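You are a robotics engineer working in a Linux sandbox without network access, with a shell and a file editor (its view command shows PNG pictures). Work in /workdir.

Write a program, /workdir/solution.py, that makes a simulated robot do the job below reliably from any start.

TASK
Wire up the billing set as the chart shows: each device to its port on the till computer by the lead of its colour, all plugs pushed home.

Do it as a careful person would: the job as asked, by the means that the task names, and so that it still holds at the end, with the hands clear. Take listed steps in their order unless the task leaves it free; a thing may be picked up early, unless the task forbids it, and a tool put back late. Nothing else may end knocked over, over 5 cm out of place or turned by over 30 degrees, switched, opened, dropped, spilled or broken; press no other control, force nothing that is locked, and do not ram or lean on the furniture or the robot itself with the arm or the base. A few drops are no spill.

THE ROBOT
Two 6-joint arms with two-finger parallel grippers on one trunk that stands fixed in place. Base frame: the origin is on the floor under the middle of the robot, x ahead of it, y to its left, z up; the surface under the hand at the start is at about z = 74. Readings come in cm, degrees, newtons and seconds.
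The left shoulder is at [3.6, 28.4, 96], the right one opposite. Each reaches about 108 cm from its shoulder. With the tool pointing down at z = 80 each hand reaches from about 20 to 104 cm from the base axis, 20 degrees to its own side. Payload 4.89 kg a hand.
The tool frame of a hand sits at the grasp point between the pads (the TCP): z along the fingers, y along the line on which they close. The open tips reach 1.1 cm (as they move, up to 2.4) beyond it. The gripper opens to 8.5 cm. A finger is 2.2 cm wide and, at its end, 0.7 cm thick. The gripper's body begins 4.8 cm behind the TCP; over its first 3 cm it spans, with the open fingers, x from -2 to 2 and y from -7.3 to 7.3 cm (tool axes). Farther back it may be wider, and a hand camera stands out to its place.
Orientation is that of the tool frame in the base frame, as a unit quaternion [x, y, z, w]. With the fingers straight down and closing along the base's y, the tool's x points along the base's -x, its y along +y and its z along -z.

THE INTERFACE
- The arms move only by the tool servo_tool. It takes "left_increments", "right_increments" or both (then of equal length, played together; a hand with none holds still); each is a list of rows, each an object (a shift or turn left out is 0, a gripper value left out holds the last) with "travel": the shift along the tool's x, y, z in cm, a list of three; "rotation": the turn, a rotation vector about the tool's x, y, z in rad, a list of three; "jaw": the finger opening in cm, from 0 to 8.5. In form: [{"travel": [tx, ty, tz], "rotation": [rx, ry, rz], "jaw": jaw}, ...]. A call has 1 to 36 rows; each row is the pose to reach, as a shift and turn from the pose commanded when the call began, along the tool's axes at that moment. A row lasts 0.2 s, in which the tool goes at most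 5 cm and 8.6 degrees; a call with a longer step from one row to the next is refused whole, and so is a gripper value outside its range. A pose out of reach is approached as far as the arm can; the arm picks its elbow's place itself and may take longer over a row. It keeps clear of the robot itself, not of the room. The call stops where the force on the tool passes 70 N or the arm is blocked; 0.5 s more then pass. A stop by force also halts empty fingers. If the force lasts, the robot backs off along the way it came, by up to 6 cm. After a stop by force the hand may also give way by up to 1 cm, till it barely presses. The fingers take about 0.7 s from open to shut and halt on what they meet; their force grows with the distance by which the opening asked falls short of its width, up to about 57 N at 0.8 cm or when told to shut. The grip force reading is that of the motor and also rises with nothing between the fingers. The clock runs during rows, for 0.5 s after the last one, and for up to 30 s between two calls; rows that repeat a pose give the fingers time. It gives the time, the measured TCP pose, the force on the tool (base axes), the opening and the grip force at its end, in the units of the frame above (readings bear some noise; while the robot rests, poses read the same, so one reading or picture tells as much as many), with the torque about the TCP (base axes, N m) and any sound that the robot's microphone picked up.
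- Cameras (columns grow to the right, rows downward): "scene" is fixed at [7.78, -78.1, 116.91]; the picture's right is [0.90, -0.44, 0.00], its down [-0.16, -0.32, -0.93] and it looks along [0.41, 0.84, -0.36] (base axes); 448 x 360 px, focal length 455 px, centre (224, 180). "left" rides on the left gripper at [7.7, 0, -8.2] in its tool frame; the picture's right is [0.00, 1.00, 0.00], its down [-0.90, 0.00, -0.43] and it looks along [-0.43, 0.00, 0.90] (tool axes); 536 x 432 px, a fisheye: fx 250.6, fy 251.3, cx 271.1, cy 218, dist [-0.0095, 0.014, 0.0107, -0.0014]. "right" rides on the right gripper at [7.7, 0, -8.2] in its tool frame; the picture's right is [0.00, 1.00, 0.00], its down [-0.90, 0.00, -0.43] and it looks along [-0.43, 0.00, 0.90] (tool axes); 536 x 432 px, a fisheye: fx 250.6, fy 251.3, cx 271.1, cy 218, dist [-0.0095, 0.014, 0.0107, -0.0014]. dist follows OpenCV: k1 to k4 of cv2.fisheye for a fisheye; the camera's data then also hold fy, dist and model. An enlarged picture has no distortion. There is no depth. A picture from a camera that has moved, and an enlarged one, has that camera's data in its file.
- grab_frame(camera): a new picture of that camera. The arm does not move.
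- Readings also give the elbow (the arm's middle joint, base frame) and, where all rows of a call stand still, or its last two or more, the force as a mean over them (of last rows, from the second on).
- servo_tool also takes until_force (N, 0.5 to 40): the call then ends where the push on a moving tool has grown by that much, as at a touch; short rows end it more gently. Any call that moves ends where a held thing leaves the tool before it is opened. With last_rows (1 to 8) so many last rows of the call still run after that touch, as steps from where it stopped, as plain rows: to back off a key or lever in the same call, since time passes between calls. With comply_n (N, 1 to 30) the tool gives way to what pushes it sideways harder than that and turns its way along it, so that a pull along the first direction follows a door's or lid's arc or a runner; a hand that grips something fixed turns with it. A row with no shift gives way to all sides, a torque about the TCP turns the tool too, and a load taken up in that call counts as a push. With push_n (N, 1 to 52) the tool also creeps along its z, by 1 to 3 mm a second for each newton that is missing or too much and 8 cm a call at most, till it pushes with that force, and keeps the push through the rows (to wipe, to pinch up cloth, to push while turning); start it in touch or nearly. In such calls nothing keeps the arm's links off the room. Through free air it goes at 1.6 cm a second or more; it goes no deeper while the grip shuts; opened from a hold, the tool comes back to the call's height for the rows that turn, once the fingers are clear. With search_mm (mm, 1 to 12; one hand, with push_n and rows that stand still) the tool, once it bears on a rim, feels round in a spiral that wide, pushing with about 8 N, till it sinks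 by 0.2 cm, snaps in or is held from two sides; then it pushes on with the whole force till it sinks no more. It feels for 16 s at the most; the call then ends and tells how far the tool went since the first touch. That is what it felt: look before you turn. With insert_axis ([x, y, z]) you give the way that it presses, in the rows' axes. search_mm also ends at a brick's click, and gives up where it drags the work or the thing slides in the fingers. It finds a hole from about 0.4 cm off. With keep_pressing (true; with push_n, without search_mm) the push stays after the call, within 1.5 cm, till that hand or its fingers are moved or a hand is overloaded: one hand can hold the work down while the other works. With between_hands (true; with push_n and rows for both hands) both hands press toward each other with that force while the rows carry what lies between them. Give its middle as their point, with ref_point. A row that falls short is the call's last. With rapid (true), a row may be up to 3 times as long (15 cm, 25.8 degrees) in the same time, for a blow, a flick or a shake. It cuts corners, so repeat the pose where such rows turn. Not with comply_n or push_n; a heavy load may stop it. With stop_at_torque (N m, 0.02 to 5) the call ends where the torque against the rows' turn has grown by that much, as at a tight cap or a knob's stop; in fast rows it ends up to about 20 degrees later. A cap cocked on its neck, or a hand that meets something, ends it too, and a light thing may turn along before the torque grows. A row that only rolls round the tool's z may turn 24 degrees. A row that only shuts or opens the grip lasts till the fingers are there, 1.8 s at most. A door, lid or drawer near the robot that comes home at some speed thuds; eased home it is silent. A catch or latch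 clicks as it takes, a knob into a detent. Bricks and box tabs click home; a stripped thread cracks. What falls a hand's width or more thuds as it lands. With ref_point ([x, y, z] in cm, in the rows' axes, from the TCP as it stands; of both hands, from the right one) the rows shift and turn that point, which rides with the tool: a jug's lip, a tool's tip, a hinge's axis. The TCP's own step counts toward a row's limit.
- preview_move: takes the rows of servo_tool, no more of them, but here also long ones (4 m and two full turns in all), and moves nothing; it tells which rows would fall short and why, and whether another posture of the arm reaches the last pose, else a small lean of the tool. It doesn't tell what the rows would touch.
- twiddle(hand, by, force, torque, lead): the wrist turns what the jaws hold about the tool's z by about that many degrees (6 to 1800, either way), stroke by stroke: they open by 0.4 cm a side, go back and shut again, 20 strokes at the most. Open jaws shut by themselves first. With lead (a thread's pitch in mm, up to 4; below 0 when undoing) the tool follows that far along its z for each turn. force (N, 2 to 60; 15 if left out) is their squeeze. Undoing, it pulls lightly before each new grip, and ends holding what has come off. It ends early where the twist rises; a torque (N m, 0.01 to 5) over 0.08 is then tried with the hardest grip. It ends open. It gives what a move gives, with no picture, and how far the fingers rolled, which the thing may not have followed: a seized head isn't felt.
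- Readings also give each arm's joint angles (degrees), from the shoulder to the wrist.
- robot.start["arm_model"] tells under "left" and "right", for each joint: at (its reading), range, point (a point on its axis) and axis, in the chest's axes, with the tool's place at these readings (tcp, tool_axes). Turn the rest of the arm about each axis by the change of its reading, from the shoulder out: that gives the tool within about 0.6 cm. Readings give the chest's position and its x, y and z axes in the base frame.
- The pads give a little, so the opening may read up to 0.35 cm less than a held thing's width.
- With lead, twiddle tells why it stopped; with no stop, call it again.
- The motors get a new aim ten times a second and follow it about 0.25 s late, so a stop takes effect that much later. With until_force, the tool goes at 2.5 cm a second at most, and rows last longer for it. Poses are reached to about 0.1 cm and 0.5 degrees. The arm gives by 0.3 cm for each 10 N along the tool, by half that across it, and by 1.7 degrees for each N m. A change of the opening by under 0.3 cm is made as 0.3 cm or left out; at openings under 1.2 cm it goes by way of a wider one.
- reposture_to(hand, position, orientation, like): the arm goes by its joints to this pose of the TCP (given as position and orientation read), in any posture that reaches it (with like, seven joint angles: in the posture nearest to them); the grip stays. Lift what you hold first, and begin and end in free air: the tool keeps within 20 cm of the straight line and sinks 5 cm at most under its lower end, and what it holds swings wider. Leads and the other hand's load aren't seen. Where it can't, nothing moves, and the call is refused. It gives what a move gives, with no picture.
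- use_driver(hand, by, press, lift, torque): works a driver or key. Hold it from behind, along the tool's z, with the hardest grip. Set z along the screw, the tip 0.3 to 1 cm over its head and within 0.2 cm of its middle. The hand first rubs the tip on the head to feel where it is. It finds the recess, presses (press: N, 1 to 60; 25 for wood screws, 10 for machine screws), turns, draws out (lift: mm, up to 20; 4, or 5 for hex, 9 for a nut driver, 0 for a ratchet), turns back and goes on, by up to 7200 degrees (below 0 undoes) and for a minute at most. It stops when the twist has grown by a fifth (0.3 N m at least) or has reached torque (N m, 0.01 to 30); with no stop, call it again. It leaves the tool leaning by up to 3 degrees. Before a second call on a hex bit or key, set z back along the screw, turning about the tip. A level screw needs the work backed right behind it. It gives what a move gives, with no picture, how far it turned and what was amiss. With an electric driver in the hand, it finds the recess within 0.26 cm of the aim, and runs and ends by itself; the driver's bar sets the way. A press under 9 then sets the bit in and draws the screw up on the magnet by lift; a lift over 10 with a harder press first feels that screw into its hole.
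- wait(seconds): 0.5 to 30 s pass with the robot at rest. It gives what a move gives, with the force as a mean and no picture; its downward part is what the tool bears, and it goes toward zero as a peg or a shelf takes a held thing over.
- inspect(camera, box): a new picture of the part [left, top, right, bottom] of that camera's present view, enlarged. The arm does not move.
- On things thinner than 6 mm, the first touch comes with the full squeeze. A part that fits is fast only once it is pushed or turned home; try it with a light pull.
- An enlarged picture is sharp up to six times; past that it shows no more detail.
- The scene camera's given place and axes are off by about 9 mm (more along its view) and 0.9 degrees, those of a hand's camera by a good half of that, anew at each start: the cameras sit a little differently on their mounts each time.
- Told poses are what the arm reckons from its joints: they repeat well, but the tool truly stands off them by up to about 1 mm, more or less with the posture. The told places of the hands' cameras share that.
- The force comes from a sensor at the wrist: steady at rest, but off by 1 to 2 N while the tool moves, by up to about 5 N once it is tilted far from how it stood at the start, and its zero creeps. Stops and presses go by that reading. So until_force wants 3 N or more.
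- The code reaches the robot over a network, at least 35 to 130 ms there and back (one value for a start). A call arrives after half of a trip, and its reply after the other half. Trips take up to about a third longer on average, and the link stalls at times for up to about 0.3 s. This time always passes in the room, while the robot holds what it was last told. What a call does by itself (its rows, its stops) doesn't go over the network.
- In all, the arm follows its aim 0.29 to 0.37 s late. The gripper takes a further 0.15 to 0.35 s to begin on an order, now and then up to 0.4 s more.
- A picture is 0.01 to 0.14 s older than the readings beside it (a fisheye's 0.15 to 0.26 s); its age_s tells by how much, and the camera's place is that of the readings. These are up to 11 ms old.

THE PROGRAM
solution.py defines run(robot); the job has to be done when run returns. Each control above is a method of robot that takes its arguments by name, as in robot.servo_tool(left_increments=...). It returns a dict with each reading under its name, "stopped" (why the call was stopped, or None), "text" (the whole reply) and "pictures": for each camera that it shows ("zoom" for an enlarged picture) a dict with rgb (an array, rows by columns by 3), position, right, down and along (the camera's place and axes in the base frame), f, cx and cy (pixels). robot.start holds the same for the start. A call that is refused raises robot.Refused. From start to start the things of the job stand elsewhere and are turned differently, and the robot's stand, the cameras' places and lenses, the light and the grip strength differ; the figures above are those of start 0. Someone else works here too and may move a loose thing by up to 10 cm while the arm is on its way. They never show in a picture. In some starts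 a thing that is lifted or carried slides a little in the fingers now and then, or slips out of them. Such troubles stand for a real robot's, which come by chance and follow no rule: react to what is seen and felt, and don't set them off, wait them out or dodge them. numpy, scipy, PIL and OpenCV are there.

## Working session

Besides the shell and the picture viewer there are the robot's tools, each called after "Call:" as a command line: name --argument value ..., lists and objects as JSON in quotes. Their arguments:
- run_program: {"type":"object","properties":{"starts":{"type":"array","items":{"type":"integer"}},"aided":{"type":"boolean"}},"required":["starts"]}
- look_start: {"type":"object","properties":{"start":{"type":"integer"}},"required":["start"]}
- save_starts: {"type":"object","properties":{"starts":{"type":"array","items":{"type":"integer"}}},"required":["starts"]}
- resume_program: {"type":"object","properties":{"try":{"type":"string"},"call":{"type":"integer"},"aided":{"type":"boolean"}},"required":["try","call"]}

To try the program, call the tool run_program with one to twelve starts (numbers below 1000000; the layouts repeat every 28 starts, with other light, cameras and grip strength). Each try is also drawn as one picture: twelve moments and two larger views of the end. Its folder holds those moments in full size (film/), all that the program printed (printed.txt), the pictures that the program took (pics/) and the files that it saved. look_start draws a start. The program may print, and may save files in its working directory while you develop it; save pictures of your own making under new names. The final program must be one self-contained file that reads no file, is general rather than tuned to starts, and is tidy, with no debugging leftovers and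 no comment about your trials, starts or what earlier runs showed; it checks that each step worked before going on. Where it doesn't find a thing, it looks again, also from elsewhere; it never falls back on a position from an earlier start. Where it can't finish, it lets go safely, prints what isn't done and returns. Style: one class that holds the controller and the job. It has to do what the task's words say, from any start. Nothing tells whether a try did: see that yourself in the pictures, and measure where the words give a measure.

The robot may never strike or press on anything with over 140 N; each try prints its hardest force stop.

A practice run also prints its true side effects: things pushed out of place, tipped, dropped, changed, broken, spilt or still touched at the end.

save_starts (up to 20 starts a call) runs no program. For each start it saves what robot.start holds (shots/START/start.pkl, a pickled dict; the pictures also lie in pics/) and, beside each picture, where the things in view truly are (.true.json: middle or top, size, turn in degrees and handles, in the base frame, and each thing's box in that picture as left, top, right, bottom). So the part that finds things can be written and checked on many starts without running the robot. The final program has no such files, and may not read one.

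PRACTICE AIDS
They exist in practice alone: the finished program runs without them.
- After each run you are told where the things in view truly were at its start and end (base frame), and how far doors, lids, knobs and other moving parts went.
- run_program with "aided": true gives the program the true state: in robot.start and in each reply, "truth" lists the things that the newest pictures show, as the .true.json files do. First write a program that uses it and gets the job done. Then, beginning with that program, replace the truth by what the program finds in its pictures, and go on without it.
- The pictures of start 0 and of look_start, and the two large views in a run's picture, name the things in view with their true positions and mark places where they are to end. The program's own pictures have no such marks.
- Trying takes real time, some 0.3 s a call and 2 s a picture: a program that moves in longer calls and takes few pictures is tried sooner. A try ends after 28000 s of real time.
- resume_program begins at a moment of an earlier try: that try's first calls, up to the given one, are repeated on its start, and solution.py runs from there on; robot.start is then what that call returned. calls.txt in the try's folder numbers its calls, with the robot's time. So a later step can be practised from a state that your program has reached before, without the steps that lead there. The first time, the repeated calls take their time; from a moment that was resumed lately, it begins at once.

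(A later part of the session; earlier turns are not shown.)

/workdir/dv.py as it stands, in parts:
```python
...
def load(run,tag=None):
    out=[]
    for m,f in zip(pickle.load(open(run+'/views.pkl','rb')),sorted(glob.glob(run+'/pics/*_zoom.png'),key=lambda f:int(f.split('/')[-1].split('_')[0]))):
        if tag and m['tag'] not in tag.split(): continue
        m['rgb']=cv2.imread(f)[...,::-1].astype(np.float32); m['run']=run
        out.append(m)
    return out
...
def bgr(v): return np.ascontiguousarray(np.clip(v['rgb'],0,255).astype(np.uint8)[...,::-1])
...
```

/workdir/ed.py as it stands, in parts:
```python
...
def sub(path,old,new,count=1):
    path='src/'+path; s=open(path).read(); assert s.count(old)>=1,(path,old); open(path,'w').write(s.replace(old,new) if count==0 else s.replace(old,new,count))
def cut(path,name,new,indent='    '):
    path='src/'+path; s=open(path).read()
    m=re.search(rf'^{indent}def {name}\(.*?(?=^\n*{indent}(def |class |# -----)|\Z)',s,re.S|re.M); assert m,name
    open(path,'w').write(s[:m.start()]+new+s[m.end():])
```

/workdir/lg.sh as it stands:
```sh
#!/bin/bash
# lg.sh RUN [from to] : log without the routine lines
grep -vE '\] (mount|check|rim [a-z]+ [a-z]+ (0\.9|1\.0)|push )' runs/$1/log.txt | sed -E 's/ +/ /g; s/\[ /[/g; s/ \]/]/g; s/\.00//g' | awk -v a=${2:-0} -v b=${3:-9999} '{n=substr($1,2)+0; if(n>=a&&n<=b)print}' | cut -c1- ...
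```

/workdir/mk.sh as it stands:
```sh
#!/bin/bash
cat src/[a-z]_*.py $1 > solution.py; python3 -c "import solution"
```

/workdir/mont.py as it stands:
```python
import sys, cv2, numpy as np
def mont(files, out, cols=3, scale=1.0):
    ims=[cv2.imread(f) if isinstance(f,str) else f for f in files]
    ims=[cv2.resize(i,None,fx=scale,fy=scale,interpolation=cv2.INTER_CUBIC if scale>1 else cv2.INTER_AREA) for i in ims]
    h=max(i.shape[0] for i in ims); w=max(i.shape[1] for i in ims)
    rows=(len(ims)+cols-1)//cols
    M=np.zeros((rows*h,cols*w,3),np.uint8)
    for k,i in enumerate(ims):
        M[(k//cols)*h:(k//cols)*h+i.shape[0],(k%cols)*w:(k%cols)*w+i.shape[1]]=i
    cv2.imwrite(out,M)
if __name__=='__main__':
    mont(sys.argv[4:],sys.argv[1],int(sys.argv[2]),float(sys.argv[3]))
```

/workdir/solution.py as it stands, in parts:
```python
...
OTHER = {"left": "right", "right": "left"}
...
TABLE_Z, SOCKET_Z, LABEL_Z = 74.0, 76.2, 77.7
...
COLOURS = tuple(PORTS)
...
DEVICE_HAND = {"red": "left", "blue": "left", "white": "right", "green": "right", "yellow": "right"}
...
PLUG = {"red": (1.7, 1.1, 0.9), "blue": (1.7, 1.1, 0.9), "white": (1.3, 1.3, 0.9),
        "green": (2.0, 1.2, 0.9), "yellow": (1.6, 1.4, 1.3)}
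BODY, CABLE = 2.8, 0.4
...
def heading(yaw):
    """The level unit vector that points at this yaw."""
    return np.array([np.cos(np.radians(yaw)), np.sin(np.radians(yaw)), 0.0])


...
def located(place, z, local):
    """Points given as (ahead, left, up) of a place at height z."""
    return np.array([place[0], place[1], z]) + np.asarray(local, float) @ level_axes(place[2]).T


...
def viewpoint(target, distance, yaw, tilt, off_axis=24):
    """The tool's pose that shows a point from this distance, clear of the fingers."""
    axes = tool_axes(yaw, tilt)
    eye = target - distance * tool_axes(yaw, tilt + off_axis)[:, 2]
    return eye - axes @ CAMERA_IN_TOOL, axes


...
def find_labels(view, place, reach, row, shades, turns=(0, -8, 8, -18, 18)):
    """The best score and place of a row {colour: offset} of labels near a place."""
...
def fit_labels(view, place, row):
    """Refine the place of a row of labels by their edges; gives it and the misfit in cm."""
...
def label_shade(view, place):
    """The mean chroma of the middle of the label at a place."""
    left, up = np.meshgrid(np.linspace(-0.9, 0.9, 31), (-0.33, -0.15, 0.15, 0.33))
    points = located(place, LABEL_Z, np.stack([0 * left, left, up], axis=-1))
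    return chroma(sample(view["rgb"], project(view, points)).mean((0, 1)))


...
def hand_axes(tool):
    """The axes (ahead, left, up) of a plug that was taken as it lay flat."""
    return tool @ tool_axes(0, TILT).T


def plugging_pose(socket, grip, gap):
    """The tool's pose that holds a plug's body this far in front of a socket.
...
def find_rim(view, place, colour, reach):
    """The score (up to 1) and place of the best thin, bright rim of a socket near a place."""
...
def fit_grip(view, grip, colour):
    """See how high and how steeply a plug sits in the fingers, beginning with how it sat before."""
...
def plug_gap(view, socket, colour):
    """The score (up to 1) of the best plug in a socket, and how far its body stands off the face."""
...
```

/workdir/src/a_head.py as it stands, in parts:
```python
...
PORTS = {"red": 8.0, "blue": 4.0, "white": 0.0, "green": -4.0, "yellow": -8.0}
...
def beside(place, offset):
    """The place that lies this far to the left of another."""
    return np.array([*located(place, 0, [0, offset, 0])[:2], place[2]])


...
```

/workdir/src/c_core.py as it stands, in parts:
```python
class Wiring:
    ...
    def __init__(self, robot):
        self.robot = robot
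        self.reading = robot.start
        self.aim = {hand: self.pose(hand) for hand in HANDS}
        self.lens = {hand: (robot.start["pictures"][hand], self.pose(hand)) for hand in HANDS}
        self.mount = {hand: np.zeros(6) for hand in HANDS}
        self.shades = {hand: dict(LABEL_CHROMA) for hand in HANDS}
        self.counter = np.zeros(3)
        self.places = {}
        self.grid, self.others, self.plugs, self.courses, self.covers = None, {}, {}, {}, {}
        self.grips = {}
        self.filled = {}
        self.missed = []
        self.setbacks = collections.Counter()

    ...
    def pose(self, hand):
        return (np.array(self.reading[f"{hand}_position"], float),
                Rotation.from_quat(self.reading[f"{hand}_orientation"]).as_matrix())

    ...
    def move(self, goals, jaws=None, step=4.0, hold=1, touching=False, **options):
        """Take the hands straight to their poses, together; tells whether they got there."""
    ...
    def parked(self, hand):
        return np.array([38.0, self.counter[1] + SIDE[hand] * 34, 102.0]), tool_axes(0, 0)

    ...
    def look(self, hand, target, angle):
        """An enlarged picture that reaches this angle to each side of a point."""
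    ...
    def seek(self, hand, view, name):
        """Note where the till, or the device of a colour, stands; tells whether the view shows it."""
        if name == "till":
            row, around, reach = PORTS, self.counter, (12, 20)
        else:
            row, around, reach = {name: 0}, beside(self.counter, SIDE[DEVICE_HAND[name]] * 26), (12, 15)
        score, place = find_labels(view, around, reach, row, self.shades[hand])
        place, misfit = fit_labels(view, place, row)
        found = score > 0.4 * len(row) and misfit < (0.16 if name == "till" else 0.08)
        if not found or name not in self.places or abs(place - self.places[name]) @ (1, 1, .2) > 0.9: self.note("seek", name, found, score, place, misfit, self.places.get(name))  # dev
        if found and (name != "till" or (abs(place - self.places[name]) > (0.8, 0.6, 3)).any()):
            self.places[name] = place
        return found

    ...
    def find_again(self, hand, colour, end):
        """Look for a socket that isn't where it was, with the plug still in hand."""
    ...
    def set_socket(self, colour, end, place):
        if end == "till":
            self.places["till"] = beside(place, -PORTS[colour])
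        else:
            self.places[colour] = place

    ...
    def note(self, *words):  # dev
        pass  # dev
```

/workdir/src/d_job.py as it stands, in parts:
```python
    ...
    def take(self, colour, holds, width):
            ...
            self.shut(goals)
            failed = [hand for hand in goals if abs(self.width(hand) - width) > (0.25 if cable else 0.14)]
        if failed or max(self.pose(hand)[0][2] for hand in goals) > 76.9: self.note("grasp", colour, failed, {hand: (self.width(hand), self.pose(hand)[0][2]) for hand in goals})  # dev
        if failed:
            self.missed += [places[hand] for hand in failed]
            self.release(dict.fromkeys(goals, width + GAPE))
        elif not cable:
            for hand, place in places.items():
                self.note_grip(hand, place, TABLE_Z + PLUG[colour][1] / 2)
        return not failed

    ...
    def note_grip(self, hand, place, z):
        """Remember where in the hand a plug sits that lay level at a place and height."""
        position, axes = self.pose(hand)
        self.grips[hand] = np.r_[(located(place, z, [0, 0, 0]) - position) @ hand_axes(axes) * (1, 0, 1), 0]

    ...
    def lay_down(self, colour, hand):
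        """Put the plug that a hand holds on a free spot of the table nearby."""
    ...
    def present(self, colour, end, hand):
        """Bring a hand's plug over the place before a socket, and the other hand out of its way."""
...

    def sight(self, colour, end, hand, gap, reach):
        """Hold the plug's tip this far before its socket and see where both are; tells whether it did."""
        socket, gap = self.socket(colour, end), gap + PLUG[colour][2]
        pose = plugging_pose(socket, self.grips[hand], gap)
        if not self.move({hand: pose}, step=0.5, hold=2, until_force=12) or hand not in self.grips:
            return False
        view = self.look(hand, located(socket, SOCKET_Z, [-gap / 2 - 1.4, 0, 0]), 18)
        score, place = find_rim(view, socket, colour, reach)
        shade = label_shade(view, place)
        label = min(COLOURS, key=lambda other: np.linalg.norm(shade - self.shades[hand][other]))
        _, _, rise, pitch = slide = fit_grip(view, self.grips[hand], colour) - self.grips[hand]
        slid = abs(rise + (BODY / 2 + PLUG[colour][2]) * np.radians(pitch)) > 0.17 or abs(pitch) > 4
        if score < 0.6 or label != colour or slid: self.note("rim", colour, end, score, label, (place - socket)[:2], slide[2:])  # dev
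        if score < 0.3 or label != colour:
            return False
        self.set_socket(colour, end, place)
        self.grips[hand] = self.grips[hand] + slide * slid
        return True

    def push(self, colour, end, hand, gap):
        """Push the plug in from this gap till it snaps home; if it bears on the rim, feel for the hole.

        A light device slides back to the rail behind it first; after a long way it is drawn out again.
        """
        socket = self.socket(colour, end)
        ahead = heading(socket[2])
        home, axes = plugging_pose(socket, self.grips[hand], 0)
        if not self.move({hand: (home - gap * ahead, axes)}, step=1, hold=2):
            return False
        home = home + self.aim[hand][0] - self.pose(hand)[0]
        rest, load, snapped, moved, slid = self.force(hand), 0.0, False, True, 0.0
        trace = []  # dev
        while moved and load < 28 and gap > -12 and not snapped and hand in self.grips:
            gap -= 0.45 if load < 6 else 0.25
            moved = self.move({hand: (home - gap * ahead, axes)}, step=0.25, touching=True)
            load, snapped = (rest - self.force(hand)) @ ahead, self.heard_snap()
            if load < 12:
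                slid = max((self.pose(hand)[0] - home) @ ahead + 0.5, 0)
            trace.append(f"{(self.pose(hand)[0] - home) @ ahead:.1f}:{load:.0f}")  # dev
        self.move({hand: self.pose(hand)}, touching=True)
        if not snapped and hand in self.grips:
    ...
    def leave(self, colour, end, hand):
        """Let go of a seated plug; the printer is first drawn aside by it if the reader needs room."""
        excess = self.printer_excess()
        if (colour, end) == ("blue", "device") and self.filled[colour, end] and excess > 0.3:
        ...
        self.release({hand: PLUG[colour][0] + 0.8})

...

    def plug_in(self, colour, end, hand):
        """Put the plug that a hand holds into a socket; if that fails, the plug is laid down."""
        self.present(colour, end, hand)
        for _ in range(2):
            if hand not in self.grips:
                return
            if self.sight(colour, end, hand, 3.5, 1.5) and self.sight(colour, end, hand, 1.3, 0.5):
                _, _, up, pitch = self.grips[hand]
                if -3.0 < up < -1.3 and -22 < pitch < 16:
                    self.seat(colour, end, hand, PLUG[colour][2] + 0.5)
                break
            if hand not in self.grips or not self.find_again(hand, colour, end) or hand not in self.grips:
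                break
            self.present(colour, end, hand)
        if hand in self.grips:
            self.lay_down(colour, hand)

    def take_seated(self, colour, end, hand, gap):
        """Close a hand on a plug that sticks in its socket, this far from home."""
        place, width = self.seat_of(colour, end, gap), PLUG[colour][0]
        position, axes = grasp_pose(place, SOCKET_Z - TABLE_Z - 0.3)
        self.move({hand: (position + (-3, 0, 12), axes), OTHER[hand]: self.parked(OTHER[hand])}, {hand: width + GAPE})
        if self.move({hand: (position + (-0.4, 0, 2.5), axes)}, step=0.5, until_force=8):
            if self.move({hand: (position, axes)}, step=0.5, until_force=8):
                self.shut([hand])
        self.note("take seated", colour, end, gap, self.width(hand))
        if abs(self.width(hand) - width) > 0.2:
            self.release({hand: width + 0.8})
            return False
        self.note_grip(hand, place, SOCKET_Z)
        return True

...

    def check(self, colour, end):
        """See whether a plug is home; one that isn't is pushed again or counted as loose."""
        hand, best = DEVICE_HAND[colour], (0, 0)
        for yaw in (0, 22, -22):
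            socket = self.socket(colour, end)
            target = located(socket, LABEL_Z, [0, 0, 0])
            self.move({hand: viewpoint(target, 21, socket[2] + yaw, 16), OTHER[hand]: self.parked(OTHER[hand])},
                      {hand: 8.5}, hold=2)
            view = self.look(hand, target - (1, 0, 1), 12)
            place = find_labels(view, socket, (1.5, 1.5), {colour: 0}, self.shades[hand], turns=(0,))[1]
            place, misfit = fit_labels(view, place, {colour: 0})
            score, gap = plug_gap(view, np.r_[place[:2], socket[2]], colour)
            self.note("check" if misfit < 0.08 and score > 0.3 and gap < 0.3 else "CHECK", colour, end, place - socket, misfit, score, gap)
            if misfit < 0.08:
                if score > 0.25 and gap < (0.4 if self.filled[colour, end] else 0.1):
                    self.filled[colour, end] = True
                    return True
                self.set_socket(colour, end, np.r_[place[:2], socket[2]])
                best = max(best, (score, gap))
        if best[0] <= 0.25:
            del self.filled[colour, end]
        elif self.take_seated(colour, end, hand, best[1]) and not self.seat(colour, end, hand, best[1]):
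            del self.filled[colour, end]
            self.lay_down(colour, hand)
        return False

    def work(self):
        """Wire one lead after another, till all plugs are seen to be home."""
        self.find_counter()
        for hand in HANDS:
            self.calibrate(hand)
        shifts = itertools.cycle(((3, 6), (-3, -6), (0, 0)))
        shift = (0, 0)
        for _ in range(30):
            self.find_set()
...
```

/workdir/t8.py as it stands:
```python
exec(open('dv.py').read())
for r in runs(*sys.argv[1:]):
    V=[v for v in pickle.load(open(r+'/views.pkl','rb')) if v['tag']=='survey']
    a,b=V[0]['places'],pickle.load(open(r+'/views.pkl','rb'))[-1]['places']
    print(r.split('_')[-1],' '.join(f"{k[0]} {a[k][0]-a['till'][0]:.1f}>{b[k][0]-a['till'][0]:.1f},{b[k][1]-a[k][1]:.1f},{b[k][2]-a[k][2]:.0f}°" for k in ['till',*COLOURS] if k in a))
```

```bash
cd /workdir && cat > st1.py <<'E'
import glob,re,sys,numpy as np
for pat in sys.argv[1:]:
  for r in sorted(glob.glob(f'runs/{pat}'), key=lambda s:int(s.split('start')[1])):
    out=[]
    for l in open(r+'/log.txt'):
        m=re.search(r'\] (push|PUSH FAILED) (\w+) (\w+) (.*)',l)
        if m:
            tr=[(float(a),float(b)) for a,b in re.findall(r'(-?\d+\.\d):(-?\d+)',m.group(4).split('SEARCH')[0])]
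            if tr: out.append(f"{m.group(2)[0]}{m.group(3)[0]}{max(b for a,b in tr):.0f}"+('S' if 'SEARCH' in l else '')+('!' if m.group(1)!='push' else ''))
    print(r[5:], ' '.join(out))
E
python3 st1.py '016*' '017*'
```

```text
016_start0 gd22 gt15 bd13 bt15 wd17 wt15 yd17 yt22 rd9 rt14
016_start1 gd34 gt28 bd36 bt18 rd13 rt20 wd8 wt56! yd14
016_start2 bd16 bt12 rd16 rt11 yd17 yt19
016_start3 gd18 gt25 bd10 bt19 wd13 wt16 yd11 yt22 rd16 rt13
016_start4 yd13 yt27 gd27 gt20 bd11 bt15 wd15 wt16 rd22 rt14
016_start5 gd16 gt37 yd14 yt12 rd51! rd38 rt13
016_start6 gd21 gt23 bd9 bt17 wd12 wt15 yd45 yt14 rd11 rt24
016_start7 gd19 gt22 wd14 wt9 yd13 yt12 bd16 bt52 rd17 rt14
016_start8 yd23 yt17 bd20 bt19 gd14 gt12 wd16 wt51! wt54! rd26 rt11
016_start9 gd17 gt18 bd17 bt11 rd17 rt11 wd11 wt18 yd9 yt16
016_start10 wd18 wt14 gd24 gt19 bd16 bt14 yd44 yt12 rd20 rt19
016_start11 yd10 yt22 wt11 wd21 gd21 gt35 bd11 bt25 rd15 rt28
017_start12 bd15 bt12 gd20 gt14 yd16 yt14 wd13 wt9 rd23 rt10
017_start13 bd16 bt20 wd16 wt18 gd34S! gt17 gd28S! gd27 yd15 yt23 rd15 rt13
017_start14 gd14 gt21 wd10 wt16 bd33S! bt15 bd32S yd12 yt31S rd9 rt20
017_start15 wd32S! wt14 wd11 gd29S! gt11 gd11 yd12 yt12 bd19 bt14 rd16 rt32S
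017_start16 gd31S gt25 bd16 bt33S yd31S yt15 wd32S! wt19 wd29S! rd12 rt30S
017_start17 gd21 gt15 bd16 bt22 wd8 wt19 rd13 rt13 yd12 yt17
017_start18 gd27 gt11 bd17 bt13 yd13 yt19 wd9 wt19 rd13 rt10
017_start19 gd18 gt10 yd10 yt26 bd11 bt23 wd15 wt9 rd17 rt11
017_start20 gd28 gt26 bd19 bt12 wd18 wt10 yd32S! yt11 yd24 rd15 rt14
017_start21 gd16 gt21 bd16 bt26 yd14 yt27 wd12 wt26 rd16 rt13
017_start22 gd23 gt27 wd19 wt11 bd13 bt18 yd24 yt14 rd11 rt14
017_start23 gd18 gt29S! gt33S! wd21 wt28 yd20 yt15 gt28 bd11 bt29S! bt31S! rd13 rt35S! rt12 bt15
```

```bash
cd /workdir && for r in 12 13 14 15 16 17 18 19 20 21 22 23; do echo -n "$r: "; grep -E "\] (lift|tug)" runs/017_start$r/log.txt | sed -E 's/\[[0-9]+ [0-9]+s\] //; s/tug ([a-z])[a-z]+ .*/T\1/; s/lift ([a-z])[a-z]+ \(\) 0.00/\1/; s/lift ([a-z])[a-z]+ /\1/; s/(red|blue|white|green|yellow)/\U\1/g; s/(R|B|W|G|Y)(ED|LUE|HITE|REEN|ELLOW) ?/\1/g; s/\) /)/' | tr '\n' ' '; echo; done; python3 t8.py '017*' | cut -c1-200; grep -h "\] check" runs/017*/log.txt | awk '{print $4, $(NF-1), $NF}' | python3 -c "
import sys,numpy as np,collections
d=collections.defaultdict(list)
for l in sys.stdin:
    c,s,g=l.split(); d[c].append((float(s),float(g)))
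for c,v in d.items():
    v=np.array(v); print(c,len(v),np.percentile(v[:,0],[0,10,50,100]),np.percentile(v[:,1],[0,10,50,90,100]))"
```

```text
12: b Tg g(B)0.00 y w(BY)0.00 Tr r 
13: Tw b w(BG)0.00 g(W)0.00 g(W)1.00 y r 
14: g w(G)0.00 Tb b(G)2.60 y r Tw Tw Tw w(BGY)1.00 w(BGY)1.00 w(BGY)1.04 w(BGY)1.00 w(BGY)1.00 w(BGY)1.00 w(BGY)1.00 w(BGY)1.00 w(GY)1.00 w(BGY)1.00 w(BY)1.00 Tw w(GY)1.00 
15: w w Tb g(BW)1.80 y(G)0.00 b(WGY)0.00 r 
16: Tg g b(G)0.00 y w(BGY)1.80 w(B)1.00 Tr r 
17: g(W)0.00 Tb b(G)0.00 w(G)0.00 r Ty y 
18: g Tb b(G)0.00 y w(BGY)1.80 r 
19: g Tb Tb Tb Tb y b(GY)0.00 w(BGY)1.80 Tr Tr r 
20: g b(G)0.00 w(BG)0.00 y Tr r 
21: g b(G)0.00 y w(Y)0.00 r 
22: g Tb w(BG)0.00 Tb b(G)0.00 y r 
23: g w(G)0.00 y(G)0.00 Tb Tg g Tb Tb Tb Tb Tb Tb Tb Tb Tb Tb Tb b(GY)0.00 r 
start12 t 0.0>0.3,-0.0,0° r 1.9>3.1,-0.2,2° b -3.3>-0.2,2.2,-4° w -1.1>0.7,-0.0,0° g 3.1>3.2,0.0,0° y 1.1>1.2,0.0,0°
start13 t 0.0>0.4,-0.0,0° r 2.7>3.1,-0.1,1° b -1.0>-0.5,1.6,-5° w 0.5>0.4,0.8,-5° g 3.0>3.1,-0.6,-2° y -0.5>1.0,0.0,-2°
start14 t 0.0>-7.8,0.1,-11° r 1.5>3.1,0.1,-2° b -2.4>-0.1,1.2,-5° w 0.4>3.6,10.7,-18° g 2.8>2.9,-0.1,1° y 0.9>-5.3,3.4,-14°
start15 t 0.0>0.3,0.0,0° r 2.9>3.0,0.0,0° b -1.0>-0.2,2.0,-2° w -1.3>0.3,1.5,-10° g 2.8>2.9,0.2,-0° y 0.9>1.0,0.0,-0°
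start16 t 0.0>0.2,0.1,0° r 2.9>3.0,-0.0,-0° b -0.1>-0.7,1.6,1° w 0.4>0.3,0.1,-1° g 2.9>3.0,0.1,-1° y 0.9>1.0,-0.0,0°
start17 t 0.0>-0.2,0.2,0° r 2.9>3.0,0.0,-1° b -1.0>-1.0,2.1,-3° w -2.8>-0.2,0.0,0° g 3.0>3.1,0.0,-0° y 1.0>1.1,-0.0,0°
start18 t 0.0>1.3,-0.0,0° r 3.7>3.8,-0.0,-0° b -1.1>-0.2,1.3,-1° w 1.2>1.3,-0.0,0° g 3.7>3.8,-0.0,-0° y 1.8>1.8,-0.0,1°
start19 t 0.0>0.4,0.2,0° r 0.7>3.1,-0.3,3° b -0.6>-1.0,1.8,3° w -4.1>-1.7,0.2,-0° g 3.0>3.1,0.0,0° y 1.0>1.0,0.0,0°
start20 t 0.0>0.5,0.1,0° r 2.8>2.9,-0.0,-0° b -2.3>-0.3,1.8,-3° w -0.5>0.5,0.3,-2° g 3.0>3.1,0.0,-0° y 0.9>1.1,0.3,0°
start21 t 0.0>0.6,0.0,0° r -1.6>1.6,0.2,-2° b 0.1>-0.1,1.9,-3° w 0.5>0.6,-0.1,0° g 3.1>3.2,-0.0,-1° y 1.0>1.1,-0.0,0°
start22 t 0.0>0.6,0.0,0° r 3.0>3.1,0.0,0° b -3.7>-3.7,1.8,-3° w 0.4>0.5,-0.0,-0° g 2.9>3.0,-0.0,-2° y 1.0>1.0,-0.0,-0°
start23 t 0.0>0.1,0.3,-1° r 3.0>3.1,-0.0,0° b -1.2>-1.2,0.7,-3° w -1.2>-3.1,3.6,-16° g 3.1>2.7,-2.1,13° y 1.0>1.2,-0.0,0°
blue 67 [0.4   0.416 0.65  0.92 ] [-0.05 -0.    0.05  0.05  0.15]
red 70 [0.49 0.52 0.57 0.92] [ 0.  -0.  -0.   0.1  0.3]
white 46 [0.3  0.42 0.45 0.61] [0.   0.05 0.15 0.15 0.15]
green 68 [0.66 0.69 0.86 0.92] [ 0.   -0.   -0.    0.05  0.05]
yellow 68 [0.57 0.62 0.65 0.79] [ 0.   -0.    0.05  0.05  0.15]
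```

```bash
cd /workdir && cp -r src src_v3 && cat ed.py && cat > e9.py <<'E'
from ed import *
sub('c_core.py', "self.grips = {}\n", "self.grips, self.looks = {}, {}\n")
sub('c_core.py', """        score, place = find_labels(view, around, reach, row, self.shades[hand])
""", """        score, place = find_labels(view, around, reach, row, self.shades[hand], (0, -8, 8, -18, 18, -32, 32))
""")
sub('d_job.py', "self.note_grip(hand, place, TABLE_Z + PLUG[colour][1] / 2)", "self.note_grip(hand, colour, place, TABLE_Z + PLUG[colour][1] / 2)")
sub('d_job.py', "self.note_grip(hand, place, SOCKET_Z)", "self.note_grip(hand, colour, place, SOCKET_Z)")
cut('d_job.py', 'note_grip', '''    def note_grip(self, hand, colour, place, z):
        """Remember where in the hand a plug sits that lay level at a place and height, and how it looks there."""
        position, axes = self.pose(hand)
        middle = located(place, z, [0, 0, 0])
        self.grips[hand] = np.r_[(middle - position) @ hand_axes(axes) * (1, 0, 1), 0]
        self.looks[hand] = fit_grip(self.look(hand, middle, 18), self.grips[hand], colour)
        self.note("ref", hand, colour, (self.looks[hand] - self.grips[hand])[2:])
''')
cut('d_job.py', 'sight', '''    def sight(self, colour, end, hand, gap, reach):
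        """Hold the plug's tip this far before its socket and see where both are; tells whether it did."""
        socket, gap = self.socket(colour, end), gap + PLUG[colour][2]
        if hand in self.grips:
            self.move({hand: plugging_pose(socket, self.grips[hand], gap)}, step=0.5, hold=2, until_force=12)
        if hand not in self.grips:
            return False
        view = self.look(hand, located(socket, SOCKET_Z, [-gap / 2 - 1.4, 0, 0]), 18)
        score, place = find_rim(view, socket, colour, reach)
        shade = label_shade(view, place)
        label = min(COLOURS, key=lambda other: np.linalg.norm(shade - self.shades[hand][other]))
        _, _, rise, pitch = slide = fit_grip(view, self.looks[hand], colour) - self.looks[hand]
        slid = abs(rise + (BODY / 2 + PLUG[colour][2]) * np.radians(pitch)) > 0.2 or abs(pitch) > 7
        self.note("RIM" if score < 0.6 or label != colour or slid else "rim", colour, end, score, label, (place - socket)[:2], slide[2:])  # dev
        if score < 0.3 or label != colour:
            return False
        self.set_socket(colour, end, place)
        if slid:
            self.grips[hand], self.looks[hand] = self.grips[hand] + slide, self.looks[hand] + slide
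        return True

    def approach(self, colour, end, hand):
        """Bring a plug right before its socket, looking for that anew if it has moved; tells whether it is there."""
        for _ in range(2):
            self.present(colour, end, hand)
            if self.sight(colour, end, hand, 3.5, 1.5) and self.sight(colour, end, hand, 1.3, 0.5):
                return True
            if hand not in self.grips or not self.find_again(hand, colour, end) or hand not in self.grips:
                break
        return False
''')
sub('d_job.py', "while moved and load < 28 and", "while moved and load < 39 and")
cut('d_job.py', 'seat', '')
cut('d_job.py', 'plug_in', '''    def plug_in(self, colour, end, hand):
        """Put the plug that a hand holds into a socket; if that fails twice, the plug is laid down.

        One that neither snaps home nor comes free again is left in the socket, to be checked.
        """
        for _ in range(2 * self.approach(colour, end, hand)):
            _, _, up, pitch = self.grips[hand]
            if not (-3.0 < up < -1.3 and -22 < pitch < 16):
                break
            snapped = self.push(colour, end, hand, PLUG[colour][2] + 0.5)
            if not snapped:
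                self.move({hand: (self.aim[hand][0] - 1.5 * heading(self.socket(colour, end)[2]), self.aim[hand][1])}, step=0.5)
            if snapped or not self.sight(colour, end, hand, 1.3, 1.2):
                self.filled[colour, end] = snapped
                self.leave(colour, end, hand)
                return
        if hand in self.grips:
            self.lay_down(colour, hand)
''')
cut('d_job.py', 'check', '''    def check(self, colour, end):
        """See whether a plug is home; one that isn't is pushed again or counted as loose."""
        hand, snapped, best = DEVICE_HAND[colour], self.filled[colour, end], (0.0, 0.0)
        for yaw in (0, 22, -22):
            socket = self.socket(colour, end)
            target = located(socket, LABEL_Z, [0, 0, 0])
            self.move({hand: viewpoint(target, 21, socket[2] + yaw, 16), OTHER[hand]: self.parked(OTHER[hand])},
                      {hand: 8.5}, hold=2)
            view = self.look(hand, target - (1, 0, 1), 12)
            contrast, place = find_labels(view, socket, (1.5, 1.5), {colour: 0}, self.shades[hand], turns=(0,))
            place, misfit = fit_labels(view, place, {colour: 0})
            place[2] = socket[2]
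            score, gap = plug_gap(view, place, colour)
            rim = find_rim(view, place, colour, 0.3)[0]
            self.note("check" if contrast > 0.4 and misfit < 0.08 and score > 0.3 and gap < 0.3 and rim < 0.4 else "CHECK", colour, end, place - socket, contrast, misfit, rim, score, gap)
            if contrast < 0.3 or misfit > 0.08:
                continue
            if rim > 0.6:
                del self.filled[colour, end]
                return False
            if score > 0.25 and gap < (0.4 if snapped else 0.1):
                self.filled[colour, end] = True
                return True
            self.set_socket(colour, end, place)
            best = max(best, (score, gap))
        if snapped and best[0] <= 0.25:
            return True
        del self.filled[colour, end]
        if self.take_seated(colour, end, hand, best[1]):
            self.push(colour, end, hand, best[1])
            self.filled[colour, end] = True
            self.leave(colour, end, hand)
        return False
''')
E
python3 e9.py && ./mk.sh && python3 -c "import solution" && cat > t15.py <<'E'
# rim score in the check pictures
import glob,pickle,sys,numpy as np,collections,cv2
import solution as S
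from lib import *
E
sed -n 1,40p lib.py; sed -n 1,30p t14.py
```

```text
import re
def sub(path,old,new,count=1):
    path='src/'+path; s=open(path).read(); assert s.count(old)>=1,(path,old); open(path,'w').write(s.replace(old,new) if count==0 else s.replace(old,new,count))
def cut(path,name,new,indent='    '):
    path='src/'+path; s=open(path).read()
    m=re.search(rf'^{indent}def {name}\(.*?(?=^\n*{indent}(def |class |# -----)|\Z)',s,re.S|re.M); assert m,name
    open(path,'w').write(s[:m.start()]+new+s[m.end():])
import numpy as np, cv2, pickle, json
from scipy.spatial.transform import Rotation as Rot

def tool_R(yaw=0.0, tilt=0.0, roll=0.0):
    """fingers down, camera on robot side; tilt>0: fingers point forward"""
    D=np.array([[-1,0,0],[0,1,0],[0,0,-1.0]])
    return Rot.from_euler('z',yaw,degrees=True).as_matrix()@Rot.from_euler('x',roll,degrees=True).as_matrix()@Rot.from_euler('y',-tilt,degrees=True).as_matrix()@D

class X:
    def __init__(s,robot):
        s.r=robot; s.last=robot.start; s.n=0; s.log=[]
    def pose(s,h):
        return np.array(s.last[h+'_position'],float), Rot.from_quat(s.last[h+'_orientation']).as_matrix()
    def go(s,h,p=None,R=None,jaw=None,step=4.0,ang=8.0,hold=0,**kw):
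        p0,R0=s.pose(h)
        p=p0 if p is None else np.array(p,float); R=R0 if R is None else R
        while True:
            p0,R0=s.pose(h)
            t=R0.T@(p-p0); rv=Rot.from_matrix(R0.T@R).as_rotvec()
            n=max(1,int(np.ceil(max(np.linalg.norm(t)/step,np.degrees(np.linalg.norm(rv))/ang))))
            m=min(n,36-hold)
            rows=[dict(travel=list(t*k/n),rotation=list(rv*k/n)) for k in range(1,m+1)]
            if jaw is not None:
                for r in rows: r['jaw']=jaw
            rows+= [rows[-1]]*hold
            s.last=s.r.servo_tool(**{h+'_increments':rows},**kw)
            if m==n or s.last['stopped']: break
        s.show(h)
        return s.last
    def show(s,h,tag=''):
        L=s.last
        print(tag,h,L['clock'],L[h+'_position'],'F',L[h+'_contact_force'],'T',L[h+'_wrist_torque'],'w',L[h+'_width'],L[h+'_grip_force'],L['stopped'],list(L['pictures']))
    def keep(s,res,name):
        pickle.dump(res,open(f'{s.n:03d}_{name}.pkl','wb')); s.n+=1
        return res

def project(c,P):
    d=np.atleast_2d(np.asarray(P,float))-np.asarray(c['position'])
    x=d@np.asarray(c['right']); y=d@np.asarray(c['down']); z=d@np.asarray(c['along'])
    if c.get('model')=='fisheye':
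exec(open('ds.py').read())
D=dataset(['016*'],'/tmp/sights.pkl'); rng=np.random.default_rng(0)
def strips(colour):
    w,t,a=PLUG[colour][0]/2,PLUG[colour][1]/2,BODY/2
    mid=np.linspace(-.7,.7,6)*w; out=np.r_[np.linspace(-w+.1,-.45,3),np.linspace(.45,w-.1,3)]
    c=P['c']; g=P['g']; k=P['k']
    L=lambda x,ys,z:[(x,y,z) for y in ys]
    return np.array([[L(a-c-g,mid,t-c-g),L(a-c+g,mid,t-c+g)],
      [L(-a+c+g,out,-t+c+g),L(-a+c-g,out,-t+c-g)],
      [L(-a+k,mid,t),L(-a,mid,t-k)]])
S=[]
for v in D:
    if abs(v['tg'][3])>17 or v['n']>(300 if v['run'][-2:] in('t1','t8') else 999): continue
    w=fl(v); nom=v['nom'].copy(); nom[0]=v['tg'][0]+rng.normal(0,.06)
    if project(w,held_points(w,v['tg'][None],np.array([-1.55,0,-.8]))[0])[1]<0: continue
    blur=.025*w['f']/np.linalg.norm(held_points(w,nom[None],np.zeros(3))[0]-w['eye'])
    w['rgb']=cv2.GaussianBlur(w['rgb'],(0,0),blur); img=np.dstack([np.log(w['rgb']+10).mean(-1),chroma(w['rgb']),plug_shade(w,w['colour'])]); w['rgb']=None
    n2=v['tg']+rng.uniform(-1,1,4)*(0,0,.3,10); n2[0]=nom[0]
    S.append((w,img,nom,n2))
steps=np.array(list(itertools.product([0],[0],np.arange(-.9,.61,.025),np.arange(-21,22,1.5))))
def diffs():
    out=[]
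    for w,img,*N in S:
        for n in N:
            tr=n+steps; s=sample(img,project(w,held_points(w,tr,strips(w['colour'])).reshape(len(tr),-1,3))).reshape(len(tr),3,2,6,4)
            out.append((w,tr,np.nan_to_num((s[:,:,0]-s[:,:,1]).mean(2))))
    return out
def ev(O,pr=True):
    R={c:[] for c in COLOURS}
    for w,tr,d in O:
```

```bash
cd /workdir && cat ds.py | head -30; cat > t15.py <<'E'
exec(open('ds.py').read())
import collections
R=collections.defaultdict(list)
for run in ['017_start16','017_start23','017_start12','017_start14','017_start15']:
    for v in load(run,'check'):
        c,e=v['colour'],v['end']
        if c is None: continue
        P=v['places']; s=beside(P['till'],PORTS[c]) if e=='till' else P[c]
        con,p=find_labels(v,s,(1.5,1.5),{c:0},v['shades'],turns=(0,)); p,mis=fit_labels(v,p,{c:0}); p[2]=s[2]
        R[run[4:],c[0]+e[0]].append((con,find_rim(v,p,c,0.3)[0],plug_gap(v,p,c)[0]))
for run in sorted({k[0] for k in R}):
    print(run,' '.join(f"{k[1]}:{np.min(x,0)[0]:.1f}/{np.min(x,0)[1]:.1f}-{np.max(x,0)[1]:.1f}" for k,x in R.items() if k[0]==run))
E
```

```text
exec(open('dv.py').read())
import os
def true_grip(v):
    p,a=v['tool']; P=[t for t in v['truth'] if t['name']==v['colour']+' plug']
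    t=min(P,key=lambda t:np.linalg.norm(np.array(t['centre'])-p))
    H=hand_axes(a); return np.r_[(t['centre']-p)@H, (t['tilt']-90)-np.degrees(np.arcsin(H[2,0]))]
def dataset(pats,cache):
    if os.path.exists(cache): return pickle.load(open(cache,'rb'))
    D=[]
    for r in runs(*pats):
        last={}
        for v in load(r,'sight'):
            if v['grip'] is None or not v['truth']: continue
            try: tg=true_grip(v)
            except ValueError: continue
            if np.linalg.norm(tg[:3])>4: continue
            if v['colour']=='yellow': tg[0]-=.2
            k=(v['hand'],v['colour'],v['end'])
            v['first']= v['n']-last.get(k,(-99,))[0]>22
            if v['first']: last[k]=(v['n'],v['grip'])
            last[k]=(v['n'],last[k][1]); v['nom']=last[k][1]; v['tg']=tg; v['truth']=None; v['rgb']=v['rgb'].astype(np.uint8); D.append(v)
    pickle.dump(D,open(cache,'wb')); return D
def fl(v): return {**v,'rgb':v['rgb'].astype(np.float32)}
def crop(w,im,g,h=110,b=90):
    c=project(w,held_points(w,g[None],np.zeros(3))[0]).astype(int)
    return up(np.pad(im,((200,200),(200,200),(0,0)))[c[1]+200-h:c[1]+200+h,c[0]+200-b:c[0]+200+b])
```

```bash
cd /workdir && cat dv.py; python3 t15.py 2>&1 | tail -8
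```

```text
import glob,pickle,re,sys,time,json
exec(''.join(open(f).read() for f in sorted(glob.glob('/workdir/src/[ab]_*.py'))))
from mont import mont
np.set_printoptions(precision=2,suppress=True,linewidth=220)
def load(run,tag=None):
    out=[]
    for m,f in zip(pickle.load(open(run+'/views.pkl','rb')),sorted(glob.glob(run+'/pics/*_zoom.png'),key=lambda f:int(f.split('/')[-1].split('_')[0]))):
        if tag and m['tag'] not in tag.split(): continue
        m['rgb']=cv2.imread(f)[...,::-1].astype(np.float32); m['run']=run
        out.append(m)
    return out
def runs(*pats):
    return sorted(sum((glob.glob(f'/workdir/runs/{p}') for p in pats),[]),key=lambda r:(r.split('/')[-1][:3],int(r.split('start')[-1])))
def bgr(v): return np.ascontiguousarray(np.clip(v['rgb'],0,255).astype(np.uint8)[...,::-1])
def up(im): return np.ascontiguousarray(im[::-1,::-1])
def segs(im,v,S,col=(0,255,255)):
    for a,b in project(v,S): cv2.line(im,tuple((a*16).astype(int)),tuple((b*16).astype(int)),col,1,cv2.LINE_AA,4)
    return im
def start_truth(run):
    s=int(run.split('start')[-1])%28
    return [t for t in json.load(open(f'/workdir/shots/{s}/pics/000_scene.true.json'))['things'] if t['name'].endswith('plug')]
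def tops(r,scale=.9,cols=2,out='view/a.png',sel=None):
    V=load(r,'survey'); ims=[]
    for k,(a,b) in enumerate(zip(V[::2],V[1::2])):
        if sel and k not in sel: continue
        t=a['counter']; G=table_grid(t[:2]-[31,38],t[:2]+[8,36])
        im=np.where((G[...,1]>t[1]-3+(a.get('shift') or (0,0))[1])[...,None],*[sample(v['rgb'],project(v,G)) for v in(a,b)])
        im=up(np.nan_to_num(im).astype(np.uint8)[...,::-1]); cv2.putText(im,f"{r.split('_')[-1]} n{a['n']}",(5,380),0,.7,(0,0,255),2); ims.append(im)
    if out: mont(ims,out,cols,scale)
    return ims
Traceback (most recent call last):
  File "/workdir/t15.py", line 5, in <module>
    for v in load(run,'check'):
             ~~~~^^^^^^^^^^^^^
  File "<string>", line 7, in load
FileNotFoundError: [Errno 2] No such file or directory: '017_start16/views.pkl'
```

```bash
cd /workdir && sed -i "s/load(run,'check')/load('runs\/'+run,'check')/" t15.py && python3 t15.py 2>&1 | tail -8
```

```text
start12 bd:0.8/0.3-0.3 rd:0.9/0.2-0.2 rt:0.8/0.1-0.1 bt:0.6/0.2-0.2 wt:0.9/0.0-0.0 gt:0.6/0.1-0.1 yt:0.8/0.3-0.3 gd:0.2/0.0-0.0 yd:0.6/0.2-0.2 wd:1.0/0.0-0.0
start14 bd:0.7/0.2-0.7 rd:0.7/0.2-0.2 rt:0.8/0.1-0.1 bt:0.8/0.1-0.1 wt:0.9/-0.0--0.0 gt:0.8/0.1-0.1 yt:0.6/0.3-0.3 gd:0.6/0.0-0.0 yd:0.5/0.4-0.4 wd:0.0/0.0-0.1
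start15 wd:0.9/0.0-1.0 gd:0.7/0.2-0.7 bd:0.8/0.2-0.2 rd:0.8/0.1-0.1 rt:0.9/0.2-0.2 bt:0.8/0.2-0.2 wt:1.0/0.0-0.0 gt:0.8/0.1-0.1 yt:0.4/0.4-0.4 yd:0.5/0.3-0.3
start16 wd:0.9/1.0-1.0 bd:0.5/0.2-0.3 rd:0.4/-0.1-0.0 rt:0.4/-0.0-0.2 bt:0.4/0.0-0.2 wt:0.9/-0.1--0.0 gt:0.7/0.1-0.2 yt:0.4/0.3-0.4 gd:0.5/-0.0-0.2 yd:0.4/0.3-0.4
start23 gt:0.4/0.0-1.0 bt:0.6/0.2-0.7 bd:0.6/0.1-0.2 rd:0.8/0.0-0.0 rt:0.6/0.0-0.6 wt:1.0/-0.0--0.0 yt:0.8/0.3-0.4 gd:0.3/-0.1--0.0 yd:0.6/0.2-0.2 wd:1.0/0.0-0.0
```

```bash
cd /workdir && cat > t15.py <<'E'
exec(open('ds.py').read())
ims=[]
for run in ['017_start23','017_start14','017_start15']:
    seen=set()
    for v in load('runs/'+run,'check'):
        c,e=v['colour'],v['end']
        P=v['places']; s=beside(P['till'],PORTS[c]) if e=='till' else P[c]
        con,p=find_labels(v,s,(1.5,1.5),{c:0},v['shades'],turns=(0,)); p,mis=fit_labels(v,p,{c:0}); p[2]=s[2]
        r=find_rim(v,p,c,0.3)[0]; g=plug_gap(v,p,c)
        if (0.45<r<0.95 or con<.3) and (c,e,v['n']//20) not in seen:
            seen.add((c,e,v['n']//20)); im=up(bgr(v)); im=cv2.resize(im,(300,300)); cv2.putText(im,f"{run[-2:]} {c[0]}{e[0]} c{con:.1f} m{mis:.2f} r{r:.1f} {g[0]:.1f}/{g[1]:.1f}",(3,290),0,.5,(0,0,255),1); ims.append(im)
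print(len(ims)); mont(ims[:8],'view/a.png',4,1)
E
python3 t15.py
```

```text
8
```

View /workdir/view/a.png

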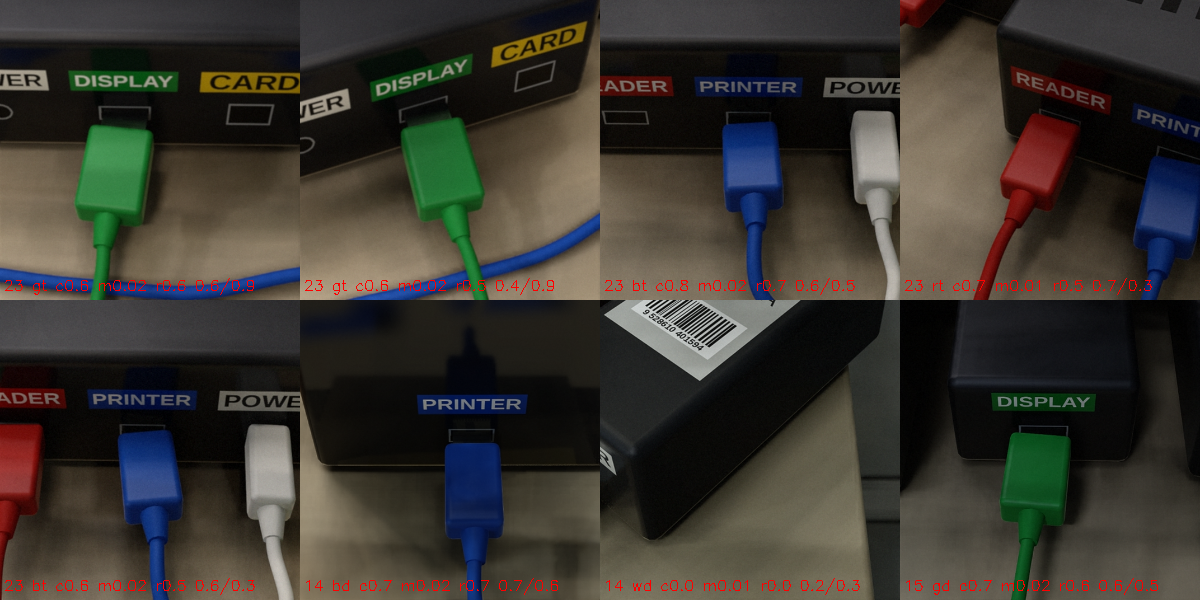

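```bash
cd /workdir && python3 - <<'E'
from ed import *
sub('d_job.py',"if contrast < 0.3 or misfit > 0.08:","if contrast < 0.1 or misfit > 0.08:")
sub('d_job.py',"if rim > 0.6:","if rim > 0.85:")
sub('d_job.py',"contrast > 0.4 and misfit < 0.08 and score > 0.3 and gap < 0.3 and rim < 0.4","contrast > 0.2 and misfit < 0.08 and score > 0.3 and gap < 0.3 and rim < 0.5")
E
sed -i "s/(mount|check|rim \[a-z\]+ \[a-z\]+ (0\\\\.9|1\\\\.0)|push )/(mount|check|rim|ref|push |survey|seek [a-z]+ True.*None)/" lg.sh; cat lg.sh | tail -1; ./mk.sh && python3 -c "import solution"
```

```text
grep -vE '\] (mount|check|rim|ref|push |survey|seek [a-z]+ True.*None)' runs/$1/log.txt | sed -E 's/ +/ /g; s/\[ /[/g; s/ \]/]/g; s/\.00//g' | awk -v a=${2:-0} -v b=${3:-9999} '{n=substr($1,2)+0; if(n>=a&&n<=b)print}' | cut -c1-${W:-200}
```

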